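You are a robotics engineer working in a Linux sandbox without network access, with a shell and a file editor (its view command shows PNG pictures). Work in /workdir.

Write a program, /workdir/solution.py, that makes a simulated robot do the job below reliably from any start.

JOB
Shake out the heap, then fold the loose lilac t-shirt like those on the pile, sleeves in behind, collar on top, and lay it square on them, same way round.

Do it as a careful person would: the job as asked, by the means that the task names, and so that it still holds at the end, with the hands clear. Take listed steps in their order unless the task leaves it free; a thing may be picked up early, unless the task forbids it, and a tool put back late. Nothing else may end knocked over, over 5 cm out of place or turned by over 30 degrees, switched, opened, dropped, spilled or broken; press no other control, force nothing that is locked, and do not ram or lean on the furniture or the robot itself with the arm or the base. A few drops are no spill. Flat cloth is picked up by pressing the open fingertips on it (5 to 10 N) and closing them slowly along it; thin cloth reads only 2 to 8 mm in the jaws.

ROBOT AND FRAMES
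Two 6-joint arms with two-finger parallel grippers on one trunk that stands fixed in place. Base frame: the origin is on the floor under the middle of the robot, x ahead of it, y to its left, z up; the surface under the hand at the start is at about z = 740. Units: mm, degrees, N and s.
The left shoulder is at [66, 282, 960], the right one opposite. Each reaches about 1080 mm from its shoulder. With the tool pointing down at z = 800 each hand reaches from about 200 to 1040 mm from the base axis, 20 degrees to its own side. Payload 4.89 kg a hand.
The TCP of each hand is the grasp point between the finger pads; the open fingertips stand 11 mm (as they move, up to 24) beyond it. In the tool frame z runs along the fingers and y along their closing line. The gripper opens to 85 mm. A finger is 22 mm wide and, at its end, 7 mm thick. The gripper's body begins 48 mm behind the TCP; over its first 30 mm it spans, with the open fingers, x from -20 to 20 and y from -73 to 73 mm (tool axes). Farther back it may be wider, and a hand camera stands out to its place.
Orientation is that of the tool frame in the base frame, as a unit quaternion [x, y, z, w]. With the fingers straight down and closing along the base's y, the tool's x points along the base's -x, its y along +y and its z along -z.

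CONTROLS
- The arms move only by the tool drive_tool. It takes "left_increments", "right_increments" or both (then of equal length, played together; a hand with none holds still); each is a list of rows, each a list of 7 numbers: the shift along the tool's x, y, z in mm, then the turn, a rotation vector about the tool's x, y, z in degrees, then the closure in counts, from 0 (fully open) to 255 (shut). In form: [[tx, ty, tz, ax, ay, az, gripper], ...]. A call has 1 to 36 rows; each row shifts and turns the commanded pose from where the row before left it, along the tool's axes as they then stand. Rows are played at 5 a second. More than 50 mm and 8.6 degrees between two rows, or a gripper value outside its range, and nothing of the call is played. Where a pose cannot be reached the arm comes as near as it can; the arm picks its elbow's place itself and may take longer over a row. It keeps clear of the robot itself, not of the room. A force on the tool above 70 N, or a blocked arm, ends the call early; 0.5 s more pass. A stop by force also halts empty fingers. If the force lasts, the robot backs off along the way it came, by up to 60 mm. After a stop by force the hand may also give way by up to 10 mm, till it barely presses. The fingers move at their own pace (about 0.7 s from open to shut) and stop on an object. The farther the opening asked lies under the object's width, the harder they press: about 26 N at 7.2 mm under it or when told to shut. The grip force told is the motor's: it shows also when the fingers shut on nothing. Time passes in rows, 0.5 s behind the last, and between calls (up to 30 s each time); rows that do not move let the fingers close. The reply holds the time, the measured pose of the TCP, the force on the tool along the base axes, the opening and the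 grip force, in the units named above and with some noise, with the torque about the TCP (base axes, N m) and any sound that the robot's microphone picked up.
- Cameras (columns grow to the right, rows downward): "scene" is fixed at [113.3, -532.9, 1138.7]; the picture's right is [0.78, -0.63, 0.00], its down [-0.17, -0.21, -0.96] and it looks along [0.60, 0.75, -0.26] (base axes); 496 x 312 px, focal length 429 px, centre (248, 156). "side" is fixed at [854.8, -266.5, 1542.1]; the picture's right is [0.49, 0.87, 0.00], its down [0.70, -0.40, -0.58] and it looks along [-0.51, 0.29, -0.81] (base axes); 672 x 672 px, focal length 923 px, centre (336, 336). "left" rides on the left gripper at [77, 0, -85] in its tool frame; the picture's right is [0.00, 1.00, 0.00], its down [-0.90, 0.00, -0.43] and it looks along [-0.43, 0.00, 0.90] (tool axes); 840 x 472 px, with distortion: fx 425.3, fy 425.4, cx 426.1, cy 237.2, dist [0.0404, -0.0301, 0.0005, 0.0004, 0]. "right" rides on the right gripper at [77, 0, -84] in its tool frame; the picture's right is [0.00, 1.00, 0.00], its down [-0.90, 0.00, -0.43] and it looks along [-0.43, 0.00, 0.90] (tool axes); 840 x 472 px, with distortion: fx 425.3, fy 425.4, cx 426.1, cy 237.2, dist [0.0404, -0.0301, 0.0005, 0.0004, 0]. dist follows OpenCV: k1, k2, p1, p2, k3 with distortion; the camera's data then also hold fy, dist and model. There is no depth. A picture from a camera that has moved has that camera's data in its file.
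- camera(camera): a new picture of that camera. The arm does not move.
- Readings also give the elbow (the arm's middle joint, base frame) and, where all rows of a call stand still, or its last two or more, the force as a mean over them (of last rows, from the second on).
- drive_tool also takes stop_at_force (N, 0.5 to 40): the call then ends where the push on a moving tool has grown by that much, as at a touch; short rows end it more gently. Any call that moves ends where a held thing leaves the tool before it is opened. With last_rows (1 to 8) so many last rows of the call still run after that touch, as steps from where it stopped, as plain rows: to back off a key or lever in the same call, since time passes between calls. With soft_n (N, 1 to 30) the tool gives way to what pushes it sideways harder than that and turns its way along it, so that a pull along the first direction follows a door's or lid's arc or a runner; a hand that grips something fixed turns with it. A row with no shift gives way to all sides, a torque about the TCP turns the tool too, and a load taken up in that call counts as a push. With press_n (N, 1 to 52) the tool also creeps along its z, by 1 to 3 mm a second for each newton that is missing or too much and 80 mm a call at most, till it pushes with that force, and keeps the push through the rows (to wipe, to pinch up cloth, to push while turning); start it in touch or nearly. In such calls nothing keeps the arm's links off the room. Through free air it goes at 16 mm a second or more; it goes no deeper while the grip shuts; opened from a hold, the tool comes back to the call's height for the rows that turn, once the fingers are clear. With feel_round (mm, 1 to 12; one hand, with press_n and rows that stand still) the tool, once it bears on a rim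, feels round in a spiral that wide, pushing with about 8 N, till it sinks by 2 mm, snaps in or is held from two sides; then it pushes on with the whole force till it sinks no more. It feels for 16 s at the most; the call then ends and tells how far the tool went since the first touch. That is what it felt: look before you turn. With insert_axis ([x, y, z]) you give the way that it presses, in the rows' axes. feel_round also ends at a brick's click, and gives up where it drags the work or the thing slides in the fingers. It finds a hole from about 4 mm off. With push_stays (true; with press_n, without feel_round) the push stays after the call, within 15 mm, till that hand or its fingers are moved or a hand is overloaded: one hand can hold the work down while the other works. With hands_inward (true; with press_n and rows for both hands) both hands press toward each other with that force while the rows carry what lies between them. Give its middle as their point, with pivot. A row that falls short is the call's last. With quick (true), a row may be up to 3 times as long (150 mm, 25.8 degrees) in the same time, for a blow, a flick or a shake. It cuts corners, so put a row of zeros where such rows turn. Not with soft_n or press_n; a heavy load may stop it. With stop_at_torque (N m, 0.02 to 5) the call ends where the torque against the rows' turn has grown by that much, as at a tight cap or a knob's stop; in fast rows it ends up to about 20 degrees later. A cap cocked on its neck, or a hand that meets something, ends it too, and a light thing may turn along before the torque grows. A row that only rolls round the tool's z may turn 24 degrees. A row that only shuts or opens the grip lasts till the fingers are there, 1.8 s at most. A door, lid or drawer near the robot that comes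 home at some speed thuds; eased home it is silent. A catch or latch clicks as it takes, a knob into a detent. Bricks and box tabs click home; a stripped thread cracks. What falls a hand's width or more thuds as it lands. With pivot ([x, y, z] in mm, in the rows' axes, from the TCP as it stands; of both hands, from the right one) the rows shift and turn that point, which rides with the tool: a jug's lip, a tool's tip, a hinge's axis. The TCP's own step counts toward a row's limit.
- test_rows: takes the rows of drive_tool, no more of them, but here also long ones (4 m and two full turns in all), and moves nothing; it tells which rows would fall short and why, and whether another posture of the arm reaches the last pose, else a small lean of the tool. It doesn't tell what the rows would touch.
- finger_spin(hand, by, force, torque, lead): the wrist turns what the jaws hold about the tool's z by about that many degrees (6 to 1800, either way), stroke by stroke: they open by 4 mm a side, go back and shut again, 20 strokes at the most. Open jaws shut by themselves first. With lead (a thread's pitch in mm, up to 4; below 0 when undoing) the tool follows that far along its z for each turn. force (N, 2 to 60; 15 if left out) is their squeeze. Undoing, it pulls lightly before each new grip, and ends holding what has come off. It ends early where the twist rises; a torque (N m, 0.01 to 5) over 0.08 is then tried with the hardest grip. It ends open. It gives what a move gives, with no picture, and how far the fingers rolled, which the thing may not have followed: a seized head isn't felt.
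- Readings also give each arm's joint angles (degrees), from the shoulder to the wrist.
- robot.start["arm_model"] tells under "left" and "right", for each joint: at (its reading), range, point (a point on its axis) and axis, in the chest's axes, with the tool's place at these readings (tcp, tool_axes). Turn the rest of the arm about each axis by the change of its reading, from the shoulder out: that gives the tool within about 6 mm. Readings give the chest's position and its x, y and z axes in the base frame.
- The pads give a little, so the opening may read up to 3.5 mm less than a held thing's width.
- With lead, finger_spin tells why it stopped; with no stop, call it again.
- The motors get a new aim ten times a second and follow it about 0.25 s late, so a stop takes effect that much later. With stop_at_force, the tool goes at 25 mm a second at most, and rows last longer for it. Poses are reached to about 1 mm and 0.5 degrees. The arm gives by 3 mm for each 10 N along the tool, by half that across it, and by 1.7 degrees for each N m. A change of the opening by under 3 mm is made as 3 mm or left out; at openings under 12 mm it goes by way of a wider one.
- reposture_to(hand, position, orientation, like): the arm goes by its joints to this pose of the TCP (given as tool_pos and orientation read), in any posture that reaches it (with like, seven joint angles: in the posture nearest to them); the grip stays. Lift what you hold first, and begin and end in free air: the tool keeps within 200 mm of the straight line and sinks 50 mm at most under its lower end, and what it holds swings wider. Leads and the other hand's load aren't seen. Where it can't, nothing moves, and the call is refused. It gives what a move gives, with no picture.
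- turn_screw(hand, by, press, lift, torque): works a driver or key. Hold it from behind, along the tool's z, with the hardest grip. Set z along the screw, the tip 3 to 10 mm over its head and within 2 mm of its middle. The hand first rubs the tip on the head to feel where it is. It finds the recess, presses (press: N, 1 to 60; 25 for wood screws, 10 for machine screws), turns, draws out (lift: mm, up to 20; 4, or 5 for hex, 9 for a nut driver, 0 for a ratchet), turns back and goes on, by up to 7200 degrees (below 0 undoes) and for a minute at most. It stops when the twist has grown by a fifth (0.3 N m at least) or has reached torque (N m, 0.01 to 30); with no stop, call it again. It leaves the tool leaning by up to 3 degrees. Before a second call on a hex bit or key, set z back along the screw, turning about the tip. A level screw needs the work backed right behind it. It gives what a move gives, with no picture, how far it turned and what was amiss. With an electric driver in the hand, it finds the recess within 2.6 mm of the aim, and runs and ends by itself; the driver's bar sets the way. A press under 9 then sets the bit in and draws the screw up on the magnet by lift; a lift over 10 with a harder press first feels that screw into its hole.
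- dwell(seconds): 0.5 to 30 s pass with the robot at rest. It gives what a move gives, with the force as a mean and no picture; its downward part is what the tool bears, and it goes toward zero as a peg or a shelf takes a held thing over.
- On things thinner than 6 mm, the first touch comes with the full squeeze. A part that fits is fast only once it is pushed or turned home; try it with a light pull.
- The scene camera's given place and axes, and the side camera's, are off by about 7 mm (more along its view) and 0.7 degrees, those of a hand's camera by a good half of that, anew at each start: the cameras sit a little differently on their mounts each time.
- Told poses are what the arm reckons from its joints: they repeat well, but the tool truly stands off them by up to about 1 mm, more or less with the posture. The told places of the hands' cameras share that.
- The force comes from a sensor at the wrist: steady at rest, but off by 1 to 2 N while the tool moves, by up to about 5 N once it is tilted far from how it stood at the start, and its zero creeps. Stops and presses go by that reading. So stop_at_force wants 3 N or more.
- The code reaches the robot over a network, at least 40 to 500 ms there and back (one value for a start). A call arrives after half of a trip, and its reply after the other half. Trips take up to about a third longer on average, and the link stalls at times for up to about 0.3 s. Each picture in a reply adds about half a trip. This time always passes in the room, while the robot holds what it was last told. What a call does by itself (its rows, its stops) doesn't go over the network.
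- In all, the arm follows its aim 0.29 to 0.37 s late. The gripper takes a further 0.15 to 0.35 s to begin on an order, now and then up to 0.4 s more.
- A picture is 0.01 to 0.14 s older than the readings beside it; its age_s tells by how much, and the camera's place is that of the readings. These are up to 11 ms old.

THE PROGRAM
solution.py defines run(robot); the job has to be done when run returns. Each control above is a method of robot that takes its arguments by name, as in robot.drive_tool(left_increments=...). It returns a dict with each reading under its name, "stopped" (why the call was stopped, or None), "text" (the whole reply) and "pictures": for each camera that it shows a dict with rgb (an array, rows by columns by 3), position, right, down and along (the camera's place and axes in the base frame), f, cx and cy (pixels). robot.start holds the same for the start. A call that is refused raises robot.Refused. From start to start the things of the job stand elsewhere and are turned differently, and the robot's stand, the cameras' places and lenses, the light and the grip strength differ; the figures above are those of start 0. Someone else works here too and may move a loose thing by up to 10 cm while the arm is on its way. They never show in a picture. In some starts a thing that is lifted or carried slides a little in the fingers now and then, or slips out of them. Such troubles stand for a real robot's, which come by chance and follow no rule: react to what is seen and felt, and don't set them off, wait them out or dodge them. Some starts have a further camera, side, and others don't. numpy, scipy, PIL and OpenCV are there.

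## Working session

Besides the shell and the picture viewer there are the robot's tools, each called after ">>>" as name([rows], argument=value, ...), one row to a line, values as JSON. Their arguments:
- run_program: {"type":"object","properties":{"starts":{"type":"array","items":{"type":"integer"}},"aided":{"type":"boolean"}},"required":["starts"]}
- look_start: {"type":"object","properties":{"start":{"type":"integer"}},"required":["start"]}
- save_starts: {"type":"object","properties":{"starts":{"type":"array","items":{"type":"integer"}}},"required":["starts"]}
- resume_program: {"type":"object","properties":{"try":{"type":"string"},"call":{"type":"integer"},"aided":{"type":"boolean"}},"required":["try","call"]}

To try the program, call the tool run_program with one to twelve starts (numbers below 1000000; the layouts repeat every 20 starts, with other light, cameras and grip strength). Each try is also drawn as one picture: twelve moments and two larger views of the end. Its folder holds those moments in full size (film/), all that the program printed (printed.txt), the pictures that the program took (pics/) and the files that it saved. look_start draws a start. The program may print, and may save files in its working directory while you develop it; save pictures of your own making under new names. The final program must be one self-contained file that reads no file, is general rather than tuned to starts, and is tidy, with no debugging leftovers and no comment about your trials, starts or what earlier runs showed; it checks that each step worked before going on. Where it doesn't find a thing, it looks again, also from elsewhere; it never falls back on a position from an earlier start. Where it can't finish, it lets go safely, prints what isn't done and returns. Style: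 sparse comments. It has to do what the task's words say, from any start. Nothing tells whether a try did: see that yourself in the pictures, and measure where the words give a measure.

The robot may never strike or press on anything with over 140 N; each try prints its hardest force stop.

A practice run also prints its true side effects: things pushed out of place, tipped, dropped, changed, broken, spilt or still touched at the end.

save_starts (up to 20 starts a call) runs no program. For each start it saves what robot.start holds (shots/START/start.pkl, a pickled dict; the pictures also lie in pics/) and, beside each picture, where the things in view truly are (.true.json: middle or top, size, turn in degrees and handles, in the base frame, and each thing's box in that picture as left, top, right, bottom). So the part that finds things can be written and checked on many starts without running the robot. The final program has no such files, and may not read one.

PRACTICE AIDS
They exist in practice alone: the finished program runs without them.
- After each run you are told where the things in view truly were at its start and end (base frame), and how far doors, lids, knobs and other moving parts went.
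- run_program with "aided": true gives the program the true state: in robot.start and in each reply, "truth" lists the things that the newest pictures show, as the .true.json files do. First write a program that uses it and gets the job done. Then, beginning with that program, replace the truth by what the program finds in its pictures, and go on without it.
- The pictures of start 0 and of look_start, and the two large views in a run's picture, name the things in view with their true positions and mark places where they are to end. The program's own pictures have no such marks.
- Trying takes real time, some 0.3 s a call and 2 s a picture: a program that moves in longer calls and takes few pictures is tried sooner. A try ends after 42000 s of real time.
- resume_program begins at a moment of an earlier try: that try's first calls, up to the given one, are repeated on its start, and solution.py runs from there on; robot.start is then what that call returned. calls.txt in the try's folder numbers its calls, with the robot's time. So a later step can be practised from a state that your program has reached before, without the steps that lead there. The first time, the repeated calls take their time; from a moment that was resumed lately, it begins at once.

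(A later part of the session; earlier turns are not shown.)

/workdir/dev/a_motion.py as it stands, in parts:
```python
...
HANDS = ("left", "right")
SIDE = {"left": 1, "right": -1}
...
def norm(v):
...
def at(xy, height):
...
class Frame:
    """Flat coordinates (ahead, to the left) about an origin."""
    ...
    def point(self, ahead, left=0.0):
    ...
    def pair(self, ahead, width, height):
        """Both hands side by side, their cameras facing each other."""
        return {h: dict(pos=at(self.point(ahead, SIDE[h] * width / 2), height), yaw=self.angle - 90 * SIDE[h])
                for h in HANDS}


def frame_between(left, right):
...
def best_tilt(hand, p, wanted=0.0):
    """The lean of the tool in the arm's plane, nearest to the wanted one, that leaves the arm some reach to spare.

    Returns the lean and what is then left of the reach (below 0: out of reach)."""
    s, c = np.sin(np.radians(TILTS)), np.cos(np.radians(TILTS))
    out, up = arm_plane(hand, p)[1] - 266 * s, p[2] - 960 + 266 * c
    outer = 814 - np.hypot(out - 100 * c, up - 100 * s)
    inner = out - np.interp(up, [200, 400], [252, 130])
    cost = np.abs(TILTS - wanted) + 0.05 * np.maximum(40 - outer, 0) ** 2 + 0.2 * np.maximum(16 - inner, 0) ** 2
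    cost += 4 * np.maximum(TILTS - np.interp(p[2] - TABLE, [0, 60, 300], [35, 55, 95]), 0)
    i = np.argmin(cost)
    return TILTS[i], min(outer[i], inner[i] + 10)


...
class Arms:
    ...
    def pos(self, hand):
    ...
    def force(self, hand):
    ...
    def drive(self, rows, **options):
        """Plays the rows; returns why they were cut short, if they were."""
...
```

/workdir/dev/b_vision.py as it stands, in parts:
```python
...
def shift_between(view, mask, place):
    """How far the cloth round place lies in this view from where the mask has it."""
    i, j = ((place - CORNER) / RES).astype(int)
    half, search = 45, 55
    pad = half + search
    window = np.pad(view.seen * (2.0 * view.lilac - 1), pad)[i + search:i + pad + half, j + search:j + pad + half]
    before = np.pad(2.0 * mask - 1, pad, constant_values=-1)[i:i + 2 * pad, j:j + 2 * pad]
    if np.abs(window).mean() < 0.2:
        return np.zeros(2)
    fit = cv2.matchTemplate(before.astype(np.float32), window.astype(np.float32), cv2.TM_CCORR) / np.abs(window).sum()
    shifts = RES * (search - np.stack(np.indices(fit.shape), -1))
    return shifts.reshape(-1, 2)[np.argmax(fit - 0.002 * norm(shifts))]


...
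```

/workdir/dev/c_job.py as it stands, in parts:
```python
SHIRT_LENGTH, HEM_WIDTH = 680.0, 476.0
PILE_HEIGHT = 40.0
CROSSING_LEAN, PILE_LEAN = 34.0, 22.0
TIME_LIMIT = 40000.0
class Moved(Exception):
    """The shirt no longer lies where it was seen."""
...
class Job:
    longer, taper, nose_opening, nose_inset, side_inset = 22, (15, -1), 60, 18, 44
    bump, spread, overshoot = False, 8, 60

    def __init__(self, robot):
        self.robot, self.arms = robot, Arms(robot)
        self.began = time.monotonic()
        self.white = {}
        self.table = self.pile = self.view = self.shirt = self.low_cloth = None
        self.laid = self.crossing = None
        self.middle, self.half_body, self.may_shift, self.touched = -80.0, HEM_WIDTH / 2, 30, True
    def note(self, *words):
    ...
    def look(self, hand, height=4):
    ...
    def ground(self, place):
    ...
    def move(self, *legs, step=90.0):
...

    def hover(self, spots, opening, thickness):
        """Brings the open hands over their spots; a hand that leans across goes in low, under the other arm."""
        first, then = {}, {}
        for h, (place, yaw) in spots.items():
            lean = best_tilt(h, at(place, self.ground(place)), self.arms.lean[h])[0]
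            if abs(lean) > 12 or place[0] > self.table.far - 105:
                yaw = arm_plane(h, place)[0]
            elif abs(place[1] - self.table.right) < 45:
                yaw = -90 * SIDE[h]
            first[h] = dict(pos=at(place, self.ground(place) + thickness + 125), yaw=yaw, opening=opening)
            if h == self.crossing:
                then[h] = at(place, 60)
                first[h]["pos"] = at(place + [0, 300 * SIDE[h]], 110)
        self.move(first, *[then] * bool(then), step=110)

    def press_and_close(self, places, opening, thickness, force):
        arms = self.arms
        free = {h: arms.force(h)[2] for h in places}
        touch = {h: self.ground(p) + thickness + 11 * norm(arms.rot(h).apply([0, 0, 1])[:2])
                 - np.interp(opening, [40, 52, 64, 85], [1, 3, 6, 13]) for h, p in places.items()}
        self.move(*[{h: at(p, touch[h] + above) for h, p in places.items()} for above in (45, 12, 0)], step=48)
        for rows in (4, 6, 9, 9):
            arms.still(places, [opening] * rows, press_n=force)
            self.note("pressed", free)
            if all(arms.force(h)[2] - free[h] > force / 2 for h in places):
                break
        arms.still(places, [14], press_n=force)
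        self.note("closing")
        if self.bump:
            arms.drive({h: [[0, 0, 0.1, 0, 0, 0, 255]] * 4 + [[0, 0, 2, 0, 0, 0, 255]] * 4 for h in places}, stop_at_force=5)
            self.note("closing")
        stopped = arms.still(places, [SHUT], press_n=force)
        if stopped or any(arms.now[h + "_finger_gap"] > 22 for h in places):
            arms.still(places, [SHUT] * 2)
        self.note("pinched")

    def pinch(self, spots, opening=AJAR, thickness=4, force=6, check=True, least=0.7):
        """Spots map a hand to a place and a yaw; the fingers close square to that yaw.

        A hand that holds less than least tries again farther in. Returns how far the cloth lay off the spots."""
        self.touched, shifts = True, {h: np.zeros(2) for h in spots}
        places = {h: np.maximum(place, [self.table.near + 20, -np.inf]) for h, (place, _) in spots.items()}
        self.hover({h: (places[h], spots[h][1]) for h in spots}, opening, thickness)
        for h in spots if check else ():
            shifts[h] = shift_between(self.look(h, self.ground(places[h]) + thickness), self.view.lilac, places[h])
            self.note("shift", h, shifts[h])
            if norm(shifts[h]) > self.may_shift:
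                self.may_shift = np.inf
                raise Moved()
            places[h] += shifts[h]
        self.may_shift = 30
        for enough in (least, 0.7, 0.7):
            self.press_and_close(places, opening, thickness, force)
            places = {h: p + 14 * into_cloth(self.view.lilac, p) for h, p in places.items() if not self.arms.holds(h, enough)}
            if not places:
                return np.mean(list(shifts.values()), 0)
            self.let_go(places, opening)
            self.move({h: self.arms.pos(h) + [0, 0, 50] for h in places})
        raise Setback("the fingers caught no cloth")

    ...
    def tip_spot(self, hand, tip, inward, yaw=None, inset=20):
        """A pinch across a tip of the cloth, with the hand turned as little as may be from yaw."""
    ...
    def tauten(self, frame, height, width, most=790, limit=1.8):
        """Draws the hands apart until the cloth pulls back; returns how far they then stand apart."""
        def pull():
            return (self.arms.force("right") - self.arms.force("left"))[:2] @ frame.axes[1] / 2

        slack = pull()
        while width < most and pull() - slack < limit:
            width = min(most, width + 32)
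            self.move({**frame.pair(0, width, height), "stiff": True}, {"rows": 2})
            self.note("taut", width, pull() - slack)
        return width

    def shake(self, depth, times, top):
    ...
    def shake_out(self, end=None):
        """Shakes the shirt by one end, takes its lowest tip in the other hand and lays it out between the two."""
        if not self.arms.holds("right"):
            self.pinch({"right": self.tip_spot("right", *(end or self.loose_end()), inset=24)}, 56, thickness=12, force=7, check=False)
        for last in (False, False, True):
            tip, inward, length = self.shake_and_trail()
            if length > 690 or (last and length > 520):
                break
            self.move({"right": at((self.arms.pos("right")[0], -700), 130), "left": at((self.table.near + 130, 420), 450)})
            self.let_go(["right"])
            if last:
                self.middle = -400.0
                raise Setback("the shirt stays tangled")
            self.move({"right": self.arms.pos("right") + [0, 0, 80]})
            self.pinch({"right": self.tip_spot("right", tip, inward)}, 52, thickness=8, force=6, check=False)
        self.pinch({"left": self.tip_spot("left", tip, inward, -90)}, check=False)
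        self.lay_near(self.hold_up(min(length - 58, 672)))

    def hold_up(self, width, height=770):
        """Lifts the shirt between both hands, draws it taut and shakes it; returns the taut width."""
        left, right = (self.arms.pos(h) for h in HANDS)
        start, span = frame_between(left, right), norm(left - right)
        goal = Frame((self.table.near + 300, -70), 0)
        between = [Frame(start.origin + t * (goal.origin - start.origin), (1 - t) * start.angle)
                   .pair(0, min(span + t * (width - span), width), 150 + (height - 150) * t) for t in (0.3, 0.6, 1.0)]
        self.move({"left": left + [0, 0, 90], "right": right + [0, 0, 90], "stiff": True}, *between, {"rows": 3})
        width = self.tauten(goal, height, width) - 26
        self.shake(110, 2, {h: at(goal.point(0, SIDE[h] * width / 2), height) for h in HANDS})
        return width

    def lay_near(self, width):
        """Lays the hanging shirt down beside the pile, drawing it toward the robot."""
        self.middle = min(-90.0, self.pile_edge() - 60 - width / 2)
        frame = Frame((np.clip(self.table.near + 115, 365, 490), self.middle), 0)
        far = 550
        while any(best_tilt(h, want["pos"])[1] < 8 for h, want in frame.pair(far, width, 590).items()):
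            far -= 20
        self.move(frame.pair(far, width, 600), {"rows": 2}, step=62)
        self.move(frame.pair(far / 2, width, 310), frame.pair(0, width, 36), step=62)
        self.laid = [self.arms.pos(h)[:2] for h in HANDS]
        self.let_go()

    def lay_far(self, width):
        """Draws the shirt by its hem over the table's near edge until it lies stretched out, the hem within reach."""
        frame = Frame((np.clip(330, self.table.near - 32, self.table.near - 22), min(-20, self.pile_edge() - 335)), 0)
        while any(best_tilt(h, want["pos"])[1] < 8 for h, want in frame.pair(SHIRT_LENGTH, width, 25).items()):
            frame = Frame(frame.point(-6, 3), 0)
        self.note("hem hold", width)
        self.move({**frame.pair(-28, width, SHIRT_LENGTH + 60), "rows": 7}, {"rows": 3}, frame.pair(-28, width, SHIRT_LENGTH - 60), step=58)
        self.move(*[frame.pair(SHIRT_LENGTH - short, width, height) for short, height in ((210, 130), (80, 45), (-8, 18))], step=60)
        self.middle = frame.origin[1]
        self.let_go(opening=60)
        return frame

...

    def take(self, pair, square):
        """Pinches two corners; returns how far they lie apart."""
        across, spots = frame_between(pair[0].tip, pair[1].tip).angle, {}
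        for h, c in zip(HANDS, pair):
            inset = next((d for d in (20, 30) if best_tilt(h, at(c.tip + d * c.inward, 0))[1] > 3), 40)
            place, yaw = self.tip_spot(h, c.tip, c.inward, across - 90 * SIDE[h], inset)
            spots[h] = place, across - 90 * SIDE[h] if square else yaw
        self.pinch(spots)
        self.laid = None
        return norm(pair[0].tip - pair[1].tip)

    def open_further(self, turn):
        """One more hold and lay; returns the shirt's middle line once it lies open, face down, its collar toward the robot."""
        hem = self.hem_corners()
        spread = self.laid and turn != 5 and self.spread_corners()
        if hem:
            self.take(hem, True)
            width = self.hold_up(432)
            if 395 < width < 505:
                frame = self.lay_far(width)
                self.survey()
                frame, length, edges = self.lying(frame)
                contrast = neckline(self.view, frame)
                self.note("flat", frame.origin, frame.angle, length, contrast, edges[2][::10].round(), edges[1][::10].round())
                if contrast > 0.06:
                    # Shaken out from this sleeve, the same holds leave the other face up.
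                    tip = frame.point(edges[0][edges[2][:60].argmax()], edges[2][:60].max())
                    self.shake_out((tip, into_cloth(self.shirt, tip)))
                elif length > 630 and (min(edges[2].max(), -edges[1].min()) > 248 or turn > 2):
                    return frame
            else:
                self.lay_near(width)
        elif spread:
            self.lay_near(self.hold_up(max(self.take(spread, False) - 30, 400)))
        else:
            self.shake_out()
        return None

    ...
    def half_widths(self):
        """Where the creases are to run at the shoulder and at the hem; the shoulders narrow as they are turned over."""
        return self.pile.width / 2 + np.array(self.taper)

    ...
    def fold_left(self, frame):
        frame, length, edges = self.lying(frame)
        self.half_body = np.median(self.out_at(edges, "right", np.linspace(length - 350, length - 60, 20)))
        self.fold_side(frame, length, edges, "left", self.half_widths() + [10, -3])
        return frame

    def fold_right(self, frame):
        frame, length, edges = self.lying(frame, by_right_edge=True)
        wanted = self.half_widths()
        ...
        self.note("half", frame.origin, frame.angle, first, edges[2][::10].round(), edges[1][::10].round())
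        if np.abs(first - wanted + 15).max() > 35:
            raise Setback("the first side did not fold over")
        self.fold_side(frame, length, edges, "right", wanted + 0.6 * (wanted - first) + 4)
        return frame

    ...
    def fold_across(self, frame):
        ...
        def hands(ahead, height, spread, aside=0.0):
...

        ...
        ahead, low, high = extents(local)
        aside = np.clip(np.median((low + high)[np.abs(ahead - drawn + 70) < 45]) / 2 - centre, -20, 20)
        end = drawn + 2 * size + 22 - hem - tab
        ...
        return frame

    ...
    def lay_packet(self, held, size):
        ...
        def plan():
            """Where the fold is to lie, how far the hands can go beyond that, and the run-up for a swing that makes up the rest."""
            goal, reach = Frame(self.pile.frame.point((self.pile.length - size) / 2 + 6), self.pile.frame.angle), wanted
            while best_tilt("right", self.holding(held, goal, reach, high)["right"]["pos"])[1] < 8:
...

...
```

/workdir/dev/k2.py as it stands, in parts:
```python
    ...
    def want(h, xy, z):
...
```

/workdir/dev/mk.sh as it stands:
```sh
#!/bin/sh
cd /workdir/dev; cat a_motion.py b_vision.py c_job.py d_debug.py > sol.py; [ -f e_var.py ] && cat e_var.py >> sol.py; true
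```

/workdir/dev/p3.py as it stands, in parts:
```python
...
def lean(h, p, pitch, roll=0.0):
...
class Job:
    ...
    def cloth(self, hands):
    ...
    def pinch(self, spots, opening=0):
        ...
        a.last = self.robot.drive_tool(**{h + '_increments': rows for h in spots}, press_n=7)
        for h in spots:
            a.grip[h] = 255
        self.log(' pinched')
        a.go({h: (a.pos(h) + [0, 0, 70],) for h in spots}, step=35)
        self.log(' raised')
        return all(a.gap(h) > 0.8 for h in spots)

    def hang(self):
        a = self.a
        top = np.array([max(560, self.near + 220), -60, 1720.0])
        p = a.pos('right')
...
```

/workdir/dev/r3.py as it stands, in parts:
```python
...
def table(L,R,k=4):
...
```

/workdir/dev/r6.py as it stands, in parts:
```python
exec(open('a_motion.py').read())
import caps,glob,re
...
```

```bash
cd /workdir; for r in runs/007_* runs/008_* runs/011_* runs/012_* runs/013_*; do if grep -q " half \| strip " $r/printed.txt; then echo "== $r"; grep -A40 " flat " $r/printed.txt | grep "flat\|half\|strip\|pinched\|shift\|packet\|across" | cut -c1-215 | head -16; fi; done; sed -n '/def arcs/,/def fold_across/p' runs/013_start5/solution.py | head -70
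```

```text
== runs/007_start0
63 t152 r3290 flat [255.6 -36.9] 0.398 661 [ 1.8 -5.3] 0.0189 [ 84. 211. 273. 295. 290. 242. 237. 235. 233. 230. 230. 239.] [ -90. -239. -305. -279. -254. -238. -237. -235. -233. -230. -230. -231.]
65 t155 r3297 shift left [ 4. -2.]
66 t155 r3299 shift right [4. 0.]
69 t170 r3620 pinched | l [896. 180. 743.] gap 4.8 F [0.3 0. 2.1] r [370. 222. 748.] gap 4.8 F [1.3 1.6 5.1]
74 t179 r3982 half [ 86. 140. 143. 153. 148. 154. 158. 157. 159. 158. 156. 157.] [ 70. -200. -303. -281. -254. -230. -226. -223. -221. -220. -220. -221.]
78 t184 r3998 shift right [ 0. -2.]
79 t184 r4000 shift left [ 4. -6.]
82 t196 r4448 pinched | l [ 374. -335. 750.] gap 3.2 F [1.9 0.2 9.1] r [ 894. -241. 743.] gap 4.8 F [-1.5 2.4 3.7]
87 t205 r4802 strip {l:[382.1 143.4] r:[526.1 142.9]} [ 78. 126. 131. 134. 139. 142. 143. 142. 139. 138.] [ -91. -126. -135. -136. -137. -138. -139. -142. -141. -136.]
89 t209 r4813 shift left [ 2. -4.]
90 t209 r4815 shift right [ 4. -4.]
94 t222 r5514 pinched | l [905. 78. 747.] gap 4.8 F [0.6 0.2 1.2] r [ 905. -142. 750.] gap 2.4 F [0. 1.1 2.3]
94 t222 r5514 across -16.8 682 284 220 | l [905. 78. 747.] gap 4.8 F [0.6 0.2 1.2] r [ 905. -142. 750.] gap 2.4 F [0. 1.1 2.3]
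99 t231 r5721 packet -358 [ 81. 130. 132. 135. 136. 135. 140. 141.] [ -81. -119. -138. -133. -134. -135. -138. -142.] 0
101 t234 r5728 shift left [4. 2.]
102 t234 r5730 shift right [ 2. -4.]
== runs/007_start13
64 t151 r3147 flat [254. -30.] 0 668 [2. 1.] 0.0235 [-59. 213. 293. 343. 315. 241. 239. 237. 237. 235. 235. 239.] [ -73. -227. -295. -279. -259. -235. -235. -237. -237. -237. -235. -235.]
66 t155 r3157 shift left [4. 6.]
67 t155 r3159 shift right [6. 4.]
70 t167 r3404 pinched | l [902. 198. 743.] gap 5.7 F [-1. -0.1 3.7] r [371. 248. 748.] gap 4.2 F [ 0.6 -1.5 3.1]
75 t175 r3591 half [ 85. 123. 129. 127. 131. 135. 141. 143. 145. 145. 145. 145.] [ -79. -223. -291. -275. -253. -227. -225. -225. -227. -225. -225. -225.]
77 t180 r3601 shift right [0. 2.]
78 t180 r3604 shift left [6. 0.]
81 t195 r4206 pinched | l [ 372. -303. 750.] gap 5.3 F [ 0.7 -0.2 10. ] r [ 898. -237. 744.] gap 4.6 F [-0.3 0.3 2.9]
86 t204 r4786 strip {l:[375.8 149.2] r:[435.8 148.4]} [-35. 141. 145. 141. 144. 148. 148. 146. 146. 145.] [ -55. -141. -143. -143. -145. -146. -148. -148. -146. -146.]
88 t207 r4797 shift left [4. 6.]
89 t207 r4800 shift right [6. 4.]
93 t220 r5515 pinched | l [276. 69. 748.] gap 4.9 F [-0.3 -0.6 1.3] r [ 290. -160. 748.] gap 4.9 F [-0.5 0.9 1.5]
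95 t223 r5602 across 439 459 322 229 | l [ 330. 71. 1112.] gap 4.2 F [-0.3 -0.6 -0.9] r [ 336. -158. 1112.] gap 4.9 F [-0.1 0. 0.6]
100 t231 r5780 packet 346 [147. 147. 146. 147. 148. 146. 145. -28.] [ -94. -149. -146. -147. -148. -146. -145. -74.] 0.0756
102 t234 r5787 shift left [ 6. 10.]
103 t234 r5789 shift right [4. 0.]
== runs/007_start4
87 t218 r6043 flat [265.4 -68.7] 2.85 665 [0.8 0.4] 0.0175 [ 82. 221. 304. 281. 262. 241. 240. 239. 238. 237. 238. 243.] [ -96. -232. -271. -262. -244. -238. -239. -240. -239. -238. -239. -237.]
89 t222 r6051 shift left [ 0. -4.]
90 t222 r6053 shift right [4. 2.]
93 t238 r6352 pinched | l [894. 183. 743.] gap 3.8 F [-0.7 -0.3 0.6] r [367. 231. 749.] gap 2.8 F [0.3 2.4 8.4]
98 t246 r6504 half [ 92. 147. 148. 147. 146. 151. 155. 156. 157. 158. 159. 162.] [ -76. -219. -260. -253. -234. -225. -224. -225. -224. -221. -222. -219.]
100 t250 r6513 shift right [ 0. -4.]
101 t250 r6514 shift left [ 4. -4.]
104 t262 r6758 pinched | l [ 392. -312. 750.] gap 6.3 F [-1.1 -0.8 4.2] r [ 917. -250. 743.] gap 4.9 F [0.7 1. 3. ]
109 t270 r6885 strip {l:[337.1 142.8] r:[325.1 143.1]} [ 78. 135. 137. 136. 141. 142. 142. 141. 140. 141.] [ -90. -133. -134. -139. -141. -142. -141. -140. -138. -139.]
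111 t273 r6892 shift left [ 6. -4.]
112 t273 r6894 shift right [ 0. -8.]
115 t279 r6971 pinched | l [921. 74. 746.] gap 2.4 F [-1.2 -0.8 2. ] r [ 913. -152. 746.] gap 2.4 F [0.3 0.4 0.5]
115 t279 r6971 across -8.7 680 287 226 | l [921. 74. 746.] gap 2.4 F [-1.2 -0.8 2. ] r [ 913. -152. 746.] gap 2.4 F [0.3 0.4 0.5]
== runs/013_start0
65 t135 r7288 flat [256.7 -42.6] 0.928 670 0.0136 [ 66. 207. 294. 279. 260. 239. 238. 237. 238. 237. 238. 247.] [ -94. -221. -318. -315. -294. -237. -238. -237. -238. -237. -238. -233.]
67 t139 r7300 shift left [ 4. -2.]
68 t139 r7302 shift right [6. 2.]
71 t145 r7559 pinched | l [907. 196. 748.] gap 3.6 grip 26 F [ 0.9 -1.3 7. ] r [370. 237. 751.] gap 3.2 grip 26 F [ 1.3 -0.4 7.7]
77 t154 r8015 half 20 [131.9 133.5] [ 76. 147. 152. 151. 150. 153. 154. 155. 154. 153. 150. 149.] [ -88. -213. -294. -311. -288. -223. -220. -219. -216. -215. -214. -213.]
79 t158 r8022 shift right [ 4. -2.]
80 t158 r8024 shift left [ 8. -10.]
84 t168 r8415 pinched | l [ 382. -320. 748.] gap 2.0 grip 26 F [3.1 0.9 7. ] r [ 912. -235. 749.] gap 2.8 grip 26 F [-1.3 2.4 7.3]
90 t179 r8999 strip left 140 4.52 [-70. 137. 144. 141. 142. 145. 146. 147. 148. 149. 148. 146.] [ -94. -135. -138. -141. -144. -147. -148. -147. -148. -147. -143. -132.]
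92 t182 r9007 shift left [ 2. -4.]
93 t182 r9010 shift right [ 2. -2.]
96 t189 r9313 pinched | l [298. 78. 745.] gap 3.6 grip 26 F [-0.6 -0.8 5.5] r [ 293. -151. 745.] gap 4.0 grip 26 F [0.7 2.6 6.2]
98 t192 r9503 across 674 32.6 474 513 | l [ 338. 79. 1117.] gap 3.6 grip 26 F [ 0.4 0.5 -0.9] r [ 353. -149. 1117.] gap 3.6 grip 25 F [-0.3 1.9 -1.4]
104 t202 r10104 packet 348 12.5 {l:[343.4 128.2] r:[ 351.2 -127.7]} [ 60. 150. 152. 152. 152. 152. 144. 122.] [ -94. -150. -152. -152. -152. -152. -138. -142.] 0.12
106 t206 r10116 shift left [4. 0.]
107 t206 r10119 shift right [ 8. -6.]
== runs/013_start13
64 t137 r7027 flat [260. -37.8] 1.3 669 0.0195 [-69. 206. 292. 301. 286. 238. 239. 237. 236. 237. 239. 242.] [ -89. -231. -306. -281. -259. -240. -239. -237. -236. -237. -239. -238.]
66 t141 r7037 shift left [6. 6.]
67 t141 r7040 shift right [24. 32.]
73 t152 r7070 shift left [4. 6.]
74 t152 r7073 shift right [-4. 4.]
77 t159 r7306 pinched | l [925. 212. 743.] gap 3.0 grip 26 F [-2.1 -4.3 7.5] r [ 921. -234. 743.] gap 3.4 grip 25 F [-0.4 2.1 6.9]
85 t181 r8280 flat [268.7 -57.6] 2.39 657 0.0228 [ 75. 216. 314. 346. 315. 242. 240. 240. 239. 239. 240. 240.] [ -89. -232. -313. -301. -298. -242. -241. -239. -238. -238. -241. -231.]
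87 t186 r8292 shift left [6. 6.]
88 t186 r8294 shift right [4. 4.]
91 t192 r8547 pinched | l [901. 200. 748.] gap 2.3 grip 25 F [-1.6 -2.9 6.7] r [372. 243. 748.] gap 2.7 grip 26 F [ 1.7 -1.9 5.4]
97 t202 r8954 half 20.3 [119.2 128.9] [ 87. 138. 140. 140. 139. 145. 148. 147. 147. 146. 146. 140.] [ -77. -202. -297. -293. -284. -226. -223. -219. -217. -212. -212. -205.]
99 t206 r8966 shift right [-2. 6.]
100 t206 r8969 shift left [10. -4.]
104 t214 r9221 pinched | l [ 402. -335. 750.] gap 2.3 grip 26 F [ 1.1 -0.5 8. ] r [ 910. -220. 749.] gap 3.0 grip 25 F [-0.5 -1.6 7. ]
110 t223 r9687 strip left 62 4 [ 91. 145. 143. 139. 139. 141. 144. 144. 146. 146. 145. 140.] [ -72. -134. -140. -141. -143. -145. -145. -145. -145. -145. -145. -149.]
112 t226 r9695 shift left [4. 6.]
== runs/013_start5
63 t145 r7596 flat [ 270.9 -120.4] 2.39 666 0.019 [-61. 209. 299. 282. 264. 239. 239. 238. 238. 237. 239. 238.] [ -91. -231. -304. -280. -261. -237. -238. -238. -239. -237. -238. -242.]
65 t150 r7607 shift left [-8. 2.]
66 t150 r7610 shift right [ 6. 12.]
70 t159 r7945 pinched | l [898. 133. 747.] gap 2.4 grip 30 F [-1.6 -1.2 5.5] r [377. 182. 750.] gap 3.6 grip 30 F [-0.5 -0.9 5.9]
76 t171 r8478 half 23.5 [121.4 127.5] [ 79. 145. 143. 144. 144. 149. 149. 150. 150. 149. 149. 144.] [ -81. -209. -296. -274. -251. -221. -220. -216. -213. -209. -208. -210.]
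78 t176 r8489 shift right [6. 8.]
79 t176 r8492 shift left [2. 0.]
83 t186 r8886 pinched | l [ 396. -387. 750.] gap 2.4 grip 30 F [ 0.9 -0.6 6.8] r [ 929. -281. 748.] gap 3.2 grip 30 F [-1.8 1.1 6. ]
89 t196 r9309 strip left 62 6.15 [-62. 140. 137. 137. 137. 139. 141. 142. 144. 146. 148. 148.] [ -86. -128. -134. -137. -139. -141. -143. -143. -144. -144. -140. -132.]
91 t201 r9320 shift left [-4. 6.]
92 t201 r9324 shift right [0. 6.]
95 t209 r9754 pinched | l [299. 6. 744.] gap 5.2 grip 30 F [0.4 0.1 5.8] r [ 307. -219. 744.] gap 4.4 grip 30 F [0.7 1.5 5.5]
97 t212 r9994 across 671 29.3 450 491 | l [ 351. 9. 1118.] gap 4.8 grip 29 F [-0.2 -0.4 -0.7] r [ 357. -219. 1118.] gap 4.0 grip 30 F [-0.5 0.6 -0.7]
103 t224 r10771 packet 352 24.8 {l:[356.8 124. ] r:[ 310.8 -126. ]} [ 85. 143. 147. 149. 149. 149. 137. 97.] [ -93. -141. -147. -149. -149. -149. -145. -107.] 0.106
105 t229 r10784 shift left [-2. 10.]
106 t229 r10787 shift right [2. 4.]
    def arcs(self, frame, creases):
        """Legs that take each hand over its crease (mm from the middle line) and as far beyond it."""
        ways = {}
        for h, crease in creases.items():
            ahead, left = frame.local(self.arms.pos(h))
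            radius = max(abs(left) - crease - 18, 16)
            ways[h] = [at(frame.point(ahead, left - np.sign(left) * radius * (1 - np.cos(t))),
                          14 + (4 + 0.65 * radius) * np.sin(t)) for t in np.radians([30, 60, 90, 120, 150, 180])]
        return [{h: way[i] for h, way in ways.items()} for i in range(6)]

    def fold_side(self, frame, length, edges, side, creases):
        """Folds one side onto the back: that side's hand takes the hem, the other leans across to the shoulder."""
        other, hem = HANDS[side == "left"], length - 24
        # Leaning, and not stretched too far, the hem hand keeps its elbow above the arm that passes under it.
        while (norm(frame.point(hem, SIDE[side] * 225) - arm_base(side)) > 955
               or best_tilt(side, at(frame.point(hem, SIDE[side] * 50), 20))[1] < 8):
            hem -= 8
        spots = {h: (frame.point(ahead, SIDE[side] * (self.out_at(edges, side, ahead) - 14)), frame.angle)
                 for h, ahead in ((side, hem), (other, 110))}
        self.arms.lean, self.crossing = {h: CROSSING_LEAN for h in HANDS}, other
        self.pinch(spots, 42, force=5)
        self.move(*self.arcs(frame, {other: creases[0], side: creases[1]}), step=48)
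        self.let_go(opening=34, sweep=self.flip_sweep and {side: -self.flip_sweep * SIDE[side] * frame.axes[1]})

    def turn_in(self, frame, side, ahead, out, edge):
        """Lays a tip that stands out beyond the strip's edge onto the back."""
        opening = np.clip(out - edge + 10, 24, 46)
        self.pinch({side: (frame.point(ahead, SIDE[side] * (out + 8 - opening / 2)), frame.angle)}, opening, force=5)
        self.move(*[{side: leg[side] + [0, 0, 14]} for leg in self.arcs(frame, {side: edge - 34})], step=48)
        self.let_go([side], 30)

    def fold_sides(self, frame, length, edges):
        """Folds both sides and sleeves onto the back; returns the middle line of the strip."""
        half, ends = self.pile.width / 2 + 5, np.array([110, length - 24])
        self.fold_side(frame, length, edges, "left", (half + 10, half - 3))
        before, edges = edges, extents(frame.local(self.survey(6)))
        body = np.linspace(length - 350, length - 60, 20)
        drift = np.median(self.out_at(before, "right", body) - self.out_at(edges, "right", body))
        first = np.polyval(line_through(edges[0][12:-8], edges[2][12:-8]), ends) - drift
        self.note("half", drift, first, edges[2][::10].round(), edges[1][::10].round())
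        if np.abs(first - half).max() > 35:
            raise Setback("the first side did not fold over")
        self.fold_side(frame, length, edges, "right", half - drift + 0.6 * (half - first) + 4)
        for last in (False, False, True):
            points = self.survey(8)
            frame = centre_line(points, frame, 60, length - 60)
            edges = extents(frame.local(points))
            along = np.arange(50, length - 20, 6)
            outs = {h: self.out_at(edges, h, along) for h in HANDS}
            beyond = {h: out - np.polyval(line_through(along, out), along) for h, out in outs.items()}
            side = max(HANDS, key=lambda h: beyond[h].max())
            i = beyond[side].argmax()
            self.note("strip", side, along[i], beyond[side][i], edges[2][::10].round(), edges[1][::10].round())
            if beyond[side][i] < 14 or last:
                break
            self.turn_in(frame, side, along[i], outs[side][i], outs[side][i] - beyond[side][i])
        if np.abs(np.percentile(outs["left"] + outs["right"], [10, 90]) - self.pile.width - 5).max() > 30:
            self.doubt("the strip is not as wide as the pile")
        return frame

    def shoulders(self, frame, sense):
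        """For each hand, the place on the shoulder seam by its corner of the end that sense points to; and that end."""
        local = frame.local(GRID[self.shirt]) * [sense, 1]
        end = np.percentile(local[:, 0], 99.9)
        ahead, low, high = extents(local)
        part = (ahead > end - 110) & (ahead < end - 55)
        seams = {}
        for h, out in zip(HANDS, (np.median(high[part]) - 23, np.median(low[part]) + 23)):
            seams[h] = np.array([sense * np.percentile(local[np.abs(local[:, 1] - out) < 10, 0], 99.5), out])
        return seams, sense * end
```

```bash
cd /workdir/dev; cp c_job.py c_job_018.py; python3 - <<'E'
s=open('c_job.py').read()
def rep(a,b,n=1):
    global s
    assert s.count(a)==n,(a,s.count(a))
    s=s.replace(a,b)
rep("CROSSING_LEAN, PILE_LEAN = 34.0, 22.0","HEM_LEAN, CROSSING_LEAN, PILE_LEAN = 34.0, 48.0, 22.0")
rep("= 22, (15, -1), 60, 18, 44\n    bump, spread, overshoot = False, 8, 60","= 22, (-1, -10), 60, 18, 44\n    spread, overshoot = 8, 60")
rep("""        if self.bump:
            arms.drive({h: [[0, 0, 0.1, 0, 0, 0, 255]] * 4 + [[0, 0, 2, 0, 0, 0, 255]] * 4 for h in places}, stop_at_force=5)
            self.note("closing")
""","")
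rep("""    def hover(self, spots, opening, thickness):""",'''    def must_lean(self, hand, place):
        """Whether the hand can only pinch there with its fingers side by side, closing across the arm."""
        return abs(best_tilt(hand, at(place, self.ground(place)), self.arms.lean[hand])[0]) > 12 or place[0] > self.table.far - 105

    def hover(self, spots, opening, thickness):''')
rep("""            lean = best_tilt(h, at(place, self.ground(place)), self.arms.lean[h])[0]
            if abs(lean) > 12 or place[0] > self.table.far - 105:
""","""            if self.must_lean(h, place):
""")
rep("""        self.touched, shifts = True, {h: np.zeros(2) for h in spots}
""","""        self.touched, shifts = True, {}
""")
rep("""        for h in spots if check else ():
            shifts[h] = shift_between(self.look(h, self.ground(places[h]) + thickness), self.view.lilac, places[h])
            self.note("shift", h, shifts[h])
            if norm(shifts[h]) > self.may_shift:
                self.may_shift = np.inf
                raise Moved()
            places[h] += shifts[h]
        self.may_shift = 30
""","""        for h in spots:
            if check and h != self.crossing:
                shifts[h] = shift_between(self.look(h, self.ground(places[h]) + thickness), self.view.lilac, places[h])
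                self.note("shift", h, shifts[h])
        if any(norm(shift) > self.may_shift for shift in shifts.values()):
            self.may_shift = np.inf
            raise Moved()
        self.may_shift, shift = 30, sum(shifts.values(), np.zeros(2)) / max(len(shifts), 1)
        places = {h: place + shifts.get(h, shift) for h, place in places.items()}
""")
rep("                return np.mean(list(shifts.values()), 0)\n","                return shift\n")
rep('''returns how far they then stand apart."""
        def pull():
            return (self.arms.force("right") - self.arms.force("left"))[:2] @ frame.axes[1] / 2
''','''returns a width at which it is just taut."""
        def pull():
            return (self.arms.force("right") - self.arms.force("left"))[:2] @ frame.axes[1] / 2
''')
rep("""            self.note("taut", width, pull() - slack)
        return width
""","""            self.note("taut", width, pull() - slack)
        return width - max(26, 7 * (pull() - slack))
""")
rep("self.lay_near(self.hold_up(min(length - 58, 672)))","self.lay_near(self.hold_up(min(length - 58, 672)), 115)")
rep("def hold_up(self, width, height=770):","def hold_up(self, width, turn=90, height=770):")
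rep("""        between = [Frame(start.origin + t * (goal.origin - start.origin), (1 - t) * start.angle)
                   .pair(0, min(span + t * (width - span), width), 150 + (height - 150) * t) for t in (0.3, 0.6, 1.0)]
        self.move({"left": left + [0, 0, 90], "right": right + [0, 0, 90], "stiff": True}, *between, {"rows": 3})
        width = self.tauten(goal, height, width) - 26
        self.shake(110, 2, {h: at(goal.point(0, SIDE[h] * width / 2), height) for h in HANDS})
""","""        legs = [{"left": left + [0, 0, 90], "right": right + [0, 0, 90], "stiff": True}]
        for t in (0.3, 0.6, 1.0):
            frame = Frame(start.origin + t * (goal.origin - start.origin), (1 - t) * start.angle)
            pair = frame.pair(0, min(span + t * (width - span), width), 150 + (height - 150) * t)
            legs.append({h: dict(pos=p, yaw=frame.angle - turn * SIDE[h]) for h, p in pair.items()})
        self.move(*legs, {"rows": 3})
        width = self.tauten(goal, height, width)
        self.shake(110, 2, goal.pair(0, width, height))
""")
rep('''    def lay_near(self, width):
        """Lays the hanging shirt down beside the pile, drawing it toward the robot."""''','''    def lay_near(self, width, margin):
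        """Lays the hanging shirt down beside the pile, drawing it toward the robot up to margin from the table's edge."""''')
rep("np.clip(self.table.near + 115, 365, 490)","np.clip(self.table.near + margin, 365, 490)")
rep("""any(best_tilt(h, want["pos"])[1] < 8 for h, want in frame.pair(far, width, 590).items())""","""any(best_tilt(h, p)[1] < 8 for h, p in frame.pair(far, width, 590).items())""")
rep("""any(best_tilt(h, want["pos"])[1] < 8 for h, want in frame.pair(SHIRT_LENGTH, width, 25).items())""","""any(best_tilt(h, p)[1] < 8 for h, p in frame.pair(SHIRT_LENGTH, width, 25).items())""")
rep("""        self.note("hem hold", width)
""","""        lean = max(best_tilt(h, p)[0] for h, p in frame.pair(SHIRT_LENGTH, width, 25).items())
        low = 18 + 0.6 * max(lean - 15, 0)
        self.note("hem hold", width, lean)
""")
rep("((210, 130), (80, 45), (-8, 18))","((210, 130), (80, 45), (-8, low))")
a=s.index("    def take(self, pair, square):"); b=s.index("    def open_further")
s=s[:a]+'''    def lift_by(self, pair, hem=False):
        """Pinches two corners and holds the shirt up by them; returns the taut width."""
        frame, spots = frame_between(pair[0].tip, pair[1].tip), {}
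        for h, c in zip(HANDS, pair):
            inset = next((d for d in (20, 30) if best_tilt(h, at(c.tip + d * c.inward, 0))[1] > 3), 40)
            spots[h] = self.tip_spot(h, c.tip, c.inward, frame.angle - 90 * SIDE[h], inset)
        # Fingers that close along the hem pull against the other hand's, unless both of them stand on the cloth.
        along = hem and any(self.must_lean(h, place) for h, (place, _) in spots.items())
        turn = 0 if along else 90
        if hem:
            spots = {h: (place - 18 * along * SIDE[h] * frame.axes[1], frame.angle - turn * SIDE[h]) for h, (place, _) in spots.items()}
        self.pinch(spots)
        self.laid = None
        span = norm(self.arms.pos("left") - self.arms.pos("right"))
        return self.hold_up(span - 15 if hem else max(span + 5, 400), turn)

'''+s[b:]
rep("""            self.take(hem, True)
            width = self.hold_up(432)
            if 395 < width < 505:""","""            width = self.lift_by(hem, True)
            if 370 < width < 505:""")
rep("                self.lay_near(width)\n","                self.lay_near(width, 115)\n")
rep("self.lay_near(self.hold_up(max(self.take(spread, False) - 30, 400)))","self.lay_near(self.lift_by(spread), 35)")
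rep('''        """Where the creases are to run at the shoulder and at the hem; the shoulders narrow as they are turned over."""''',
'''        """Where the creases are to run at the shoulder and at the hem, which is to lie hidden under the rest."""''')
rep("""        self.arms.lean, self.crossing = {h: CROSSING_LEAN for h in HANDS}, other
        self.pinch(spots, 42, force=5)
""","""        self.arms.lean, self.crossing = {side: HEM_LEAN, other: CROSSING_LEAN}, other
        frame = Frame(frame.origin + self.pinch(spots, 42, force=5), frame.angle)
""")
rep("self.half_widths() + [10, -3])","self.half_widths() + [15, 16])")
rep("np.abs(first - wanted + 15).max() > 35","np.abs(first - wanted).max() > 35")
rep("wanted + 0.6 * (wanted - first) + 4)","wanted + 0.6 * (wanted - first) + [10, -4])")
rep("- centre, -20, 20)","- centre, -35, 35)")
rep("self.pile.frame.point((self.pile.length - size) / 2 + 6)","self.pile.frame.point((self.pile.length - size) / 2 + 3, -3)")
open('c_job.py','w').write(s)
s=open('a_motion.py').read()
rep('''        """Both hands side by side, their cameras facing each other."""
        return {h: dict(pos=at(self.point(ahead, SIDE[h] * width / 2), height), yaw=self.angle - 90 * SIDE[h])
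                for h in HANDS}
''','''        """Places for both hands side by side."""
        return {h: at(self.point(ahead, SIDE[h] * width / 2), height) for h in HANDS}
''')
rep("[35, 55, 95]","[31, 55, 95]")
open('a_motion.py','w').write(s)
E
grep -n "pair(" c_job.py | cut -c1-170; sed -n '/def pinch/,/def let_go/p' c_job.py
```

```text
199:            self.move({**frame.pair(0, width, height), "stiff": True}, {"rows": 2})
266:            pair = frame.pair(0, min(span + t * (width - span), width), 150 + (height - 150) * t)
270:        self.shake(110, 2, goal.pair(0, width, height))
278:        while any(best_tilt(h, p)[1] < 8 for h, p in frame.pair(far, width, 590).items()):
280:        self.move(frame.pair(far, width, 600), {"rows": 2}, step=62)
281:        self.move(frame.pair(far / 2, width, 310), frame.pair(0, width, 36), step=62)
288:        while any(best_tilt(h, p)[1] < 8 for h, p in frame.pair(SHIRT_LENGTH, width, 25).items()):
290:        lean = max(best_tilt(h, p)[0] for h, p in frame.pair(SHIRT_LENGTH, width, 25).items())
293:        self.move({**frame.pair(-28, width, SHIRT_LENGTH + 60), "rows": 7}, {"rows": 3}, frame.pair(-28, width, SHIRT_LENGTH - 60), step=58)
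294:        self.move(*[frame.pair(SHIRT_LENGTH - short, width, height) for short, height in ((210, 130), (80, 45), (-8, low))], step=60)
    def pinch(self, spots, opening=AJAR, thickness=4, force=6, check=True, least=0.7):
        """Spots map a hand to a place and a yaw; the fingers close square to that yaw.

        A hand that holds less than least tries again farther in. Returns how far the cloth lay off the spots."""
        self.touched, shifts = True, {}
        places = {h: np.maximum(place, [self.table.near + 20, -np.inf]) for h, (place, _) in spots.items()}
        self.hover({h: (places[h], spots[h][1]) for h in spots}, opening, thickness)
        for h in spots:
            if check and h != self.crossing:
                shifts[h] = shift_between(self.look(h, self.ground(places[h]) + thickness), self.view.lilac, places[h])
                self.note("shift", h, shifts[h])
        if any(norm(shift) > self.may_shift for shift in shifts.values()):
            self.may_shift = np.inf
            raise Moved()
        self.may_shift, shift = 30, sum(shifts.values(), np.zeros(2)) / max(len(shifts), 1)
        places = {h: place + shifts.get(h, shift) for h, place in places.items()}
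        for enough in (least, 0.7, 0.7):
            self.press_and_close(places, opening, thickness, force)
            places = {h: p + 14 * into_cloth(self.view.lilac, p) for h, p in places.items() if not self.arms.holds(h, enough)}
            if not places:
                return shift
            self.let_go(places, opening)
            self.move({h: self.arms.pos(h) + [0, 0, 50] for h in places})
        raise Setback("the fingers caught no cloth")

    def let_go(self, hands=HANDS, opening=AJAR, sweep=None):
```

```bash
cd /workdir; ls; ls dev; ls runs | tail -20; cat dev/mk.sh; cat dev/e_var.py; wc -l dev/a_motion.py dev/b_vision.py dev/c_job.py dev/d_debug.py
```

```text
__pycache__
dev
pics
runs
shots
solution.py
start0
__pycache__
a_motion.py
b_vision.py
b_vision_007.py
c1.py
c2.py
c_job.py
c_job_007.py
c_job_011.py
c_job_013.py
c_job_013b.py
c_job_018.py
caps.py
cloth.py
d_debug.py
dbg.py
e_var.py
f1.py
f2.py
f3.py
f4.py
g1.py
g2.py
go.py
h.py
heaps
jit.py
k1.py
k2.py
k3.py
keys.py
kin.py
lib.py
m.png
m_a.png
m_b.png
m_left.png
m_right.png
m_scene.png
m_side.png
mk.sh
mock.py
mock0.py
mont.py
o1.py
o2.py
o3.py
o4.py
o5.py
old_motion.py
p1.py
p2.py
p3.py
p4.py
piletex.png
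r1.py
r2.py
r3.py
r4.py
r5.py
r6.py
r7.py
s1.py
s2.py
sol.py
st.py
summ.py
t1.py
t2.py
t3.py
t4.py
t5.py
t6.py
t7.py
t8.py
util.py
v1.py
v2.py
v3.py
v4.py
v5.py
w1.py
w2.py
w3.py
x1.py
016_start19
016_start2
016_start3
016_start4
016_start7
017_start0
017_start11
017_start13
017_start17
017_start5
017_start8
018_start20
018_start26
018_start27
018_start32
018_start33
018_start36
019_start0
019_start1
019_start2
#!/bin/sh
cd /workdir/dev; cat a_motion.py b_vision.py c_job.py d_debug.py > sol.py; [ -f e_var.py ] && cat e_var.py >> sol.py; true
B = dict(bump=True)
VARIANTS = {7: B, 12: B, 6: B}
CAP, REAL_CAP = 215, 10500
  213 dev/a_motion.py
  215 dev/b_vision.py
  650 dev/c_job.py
   84 dev/d_debug.py
 1162 total
```

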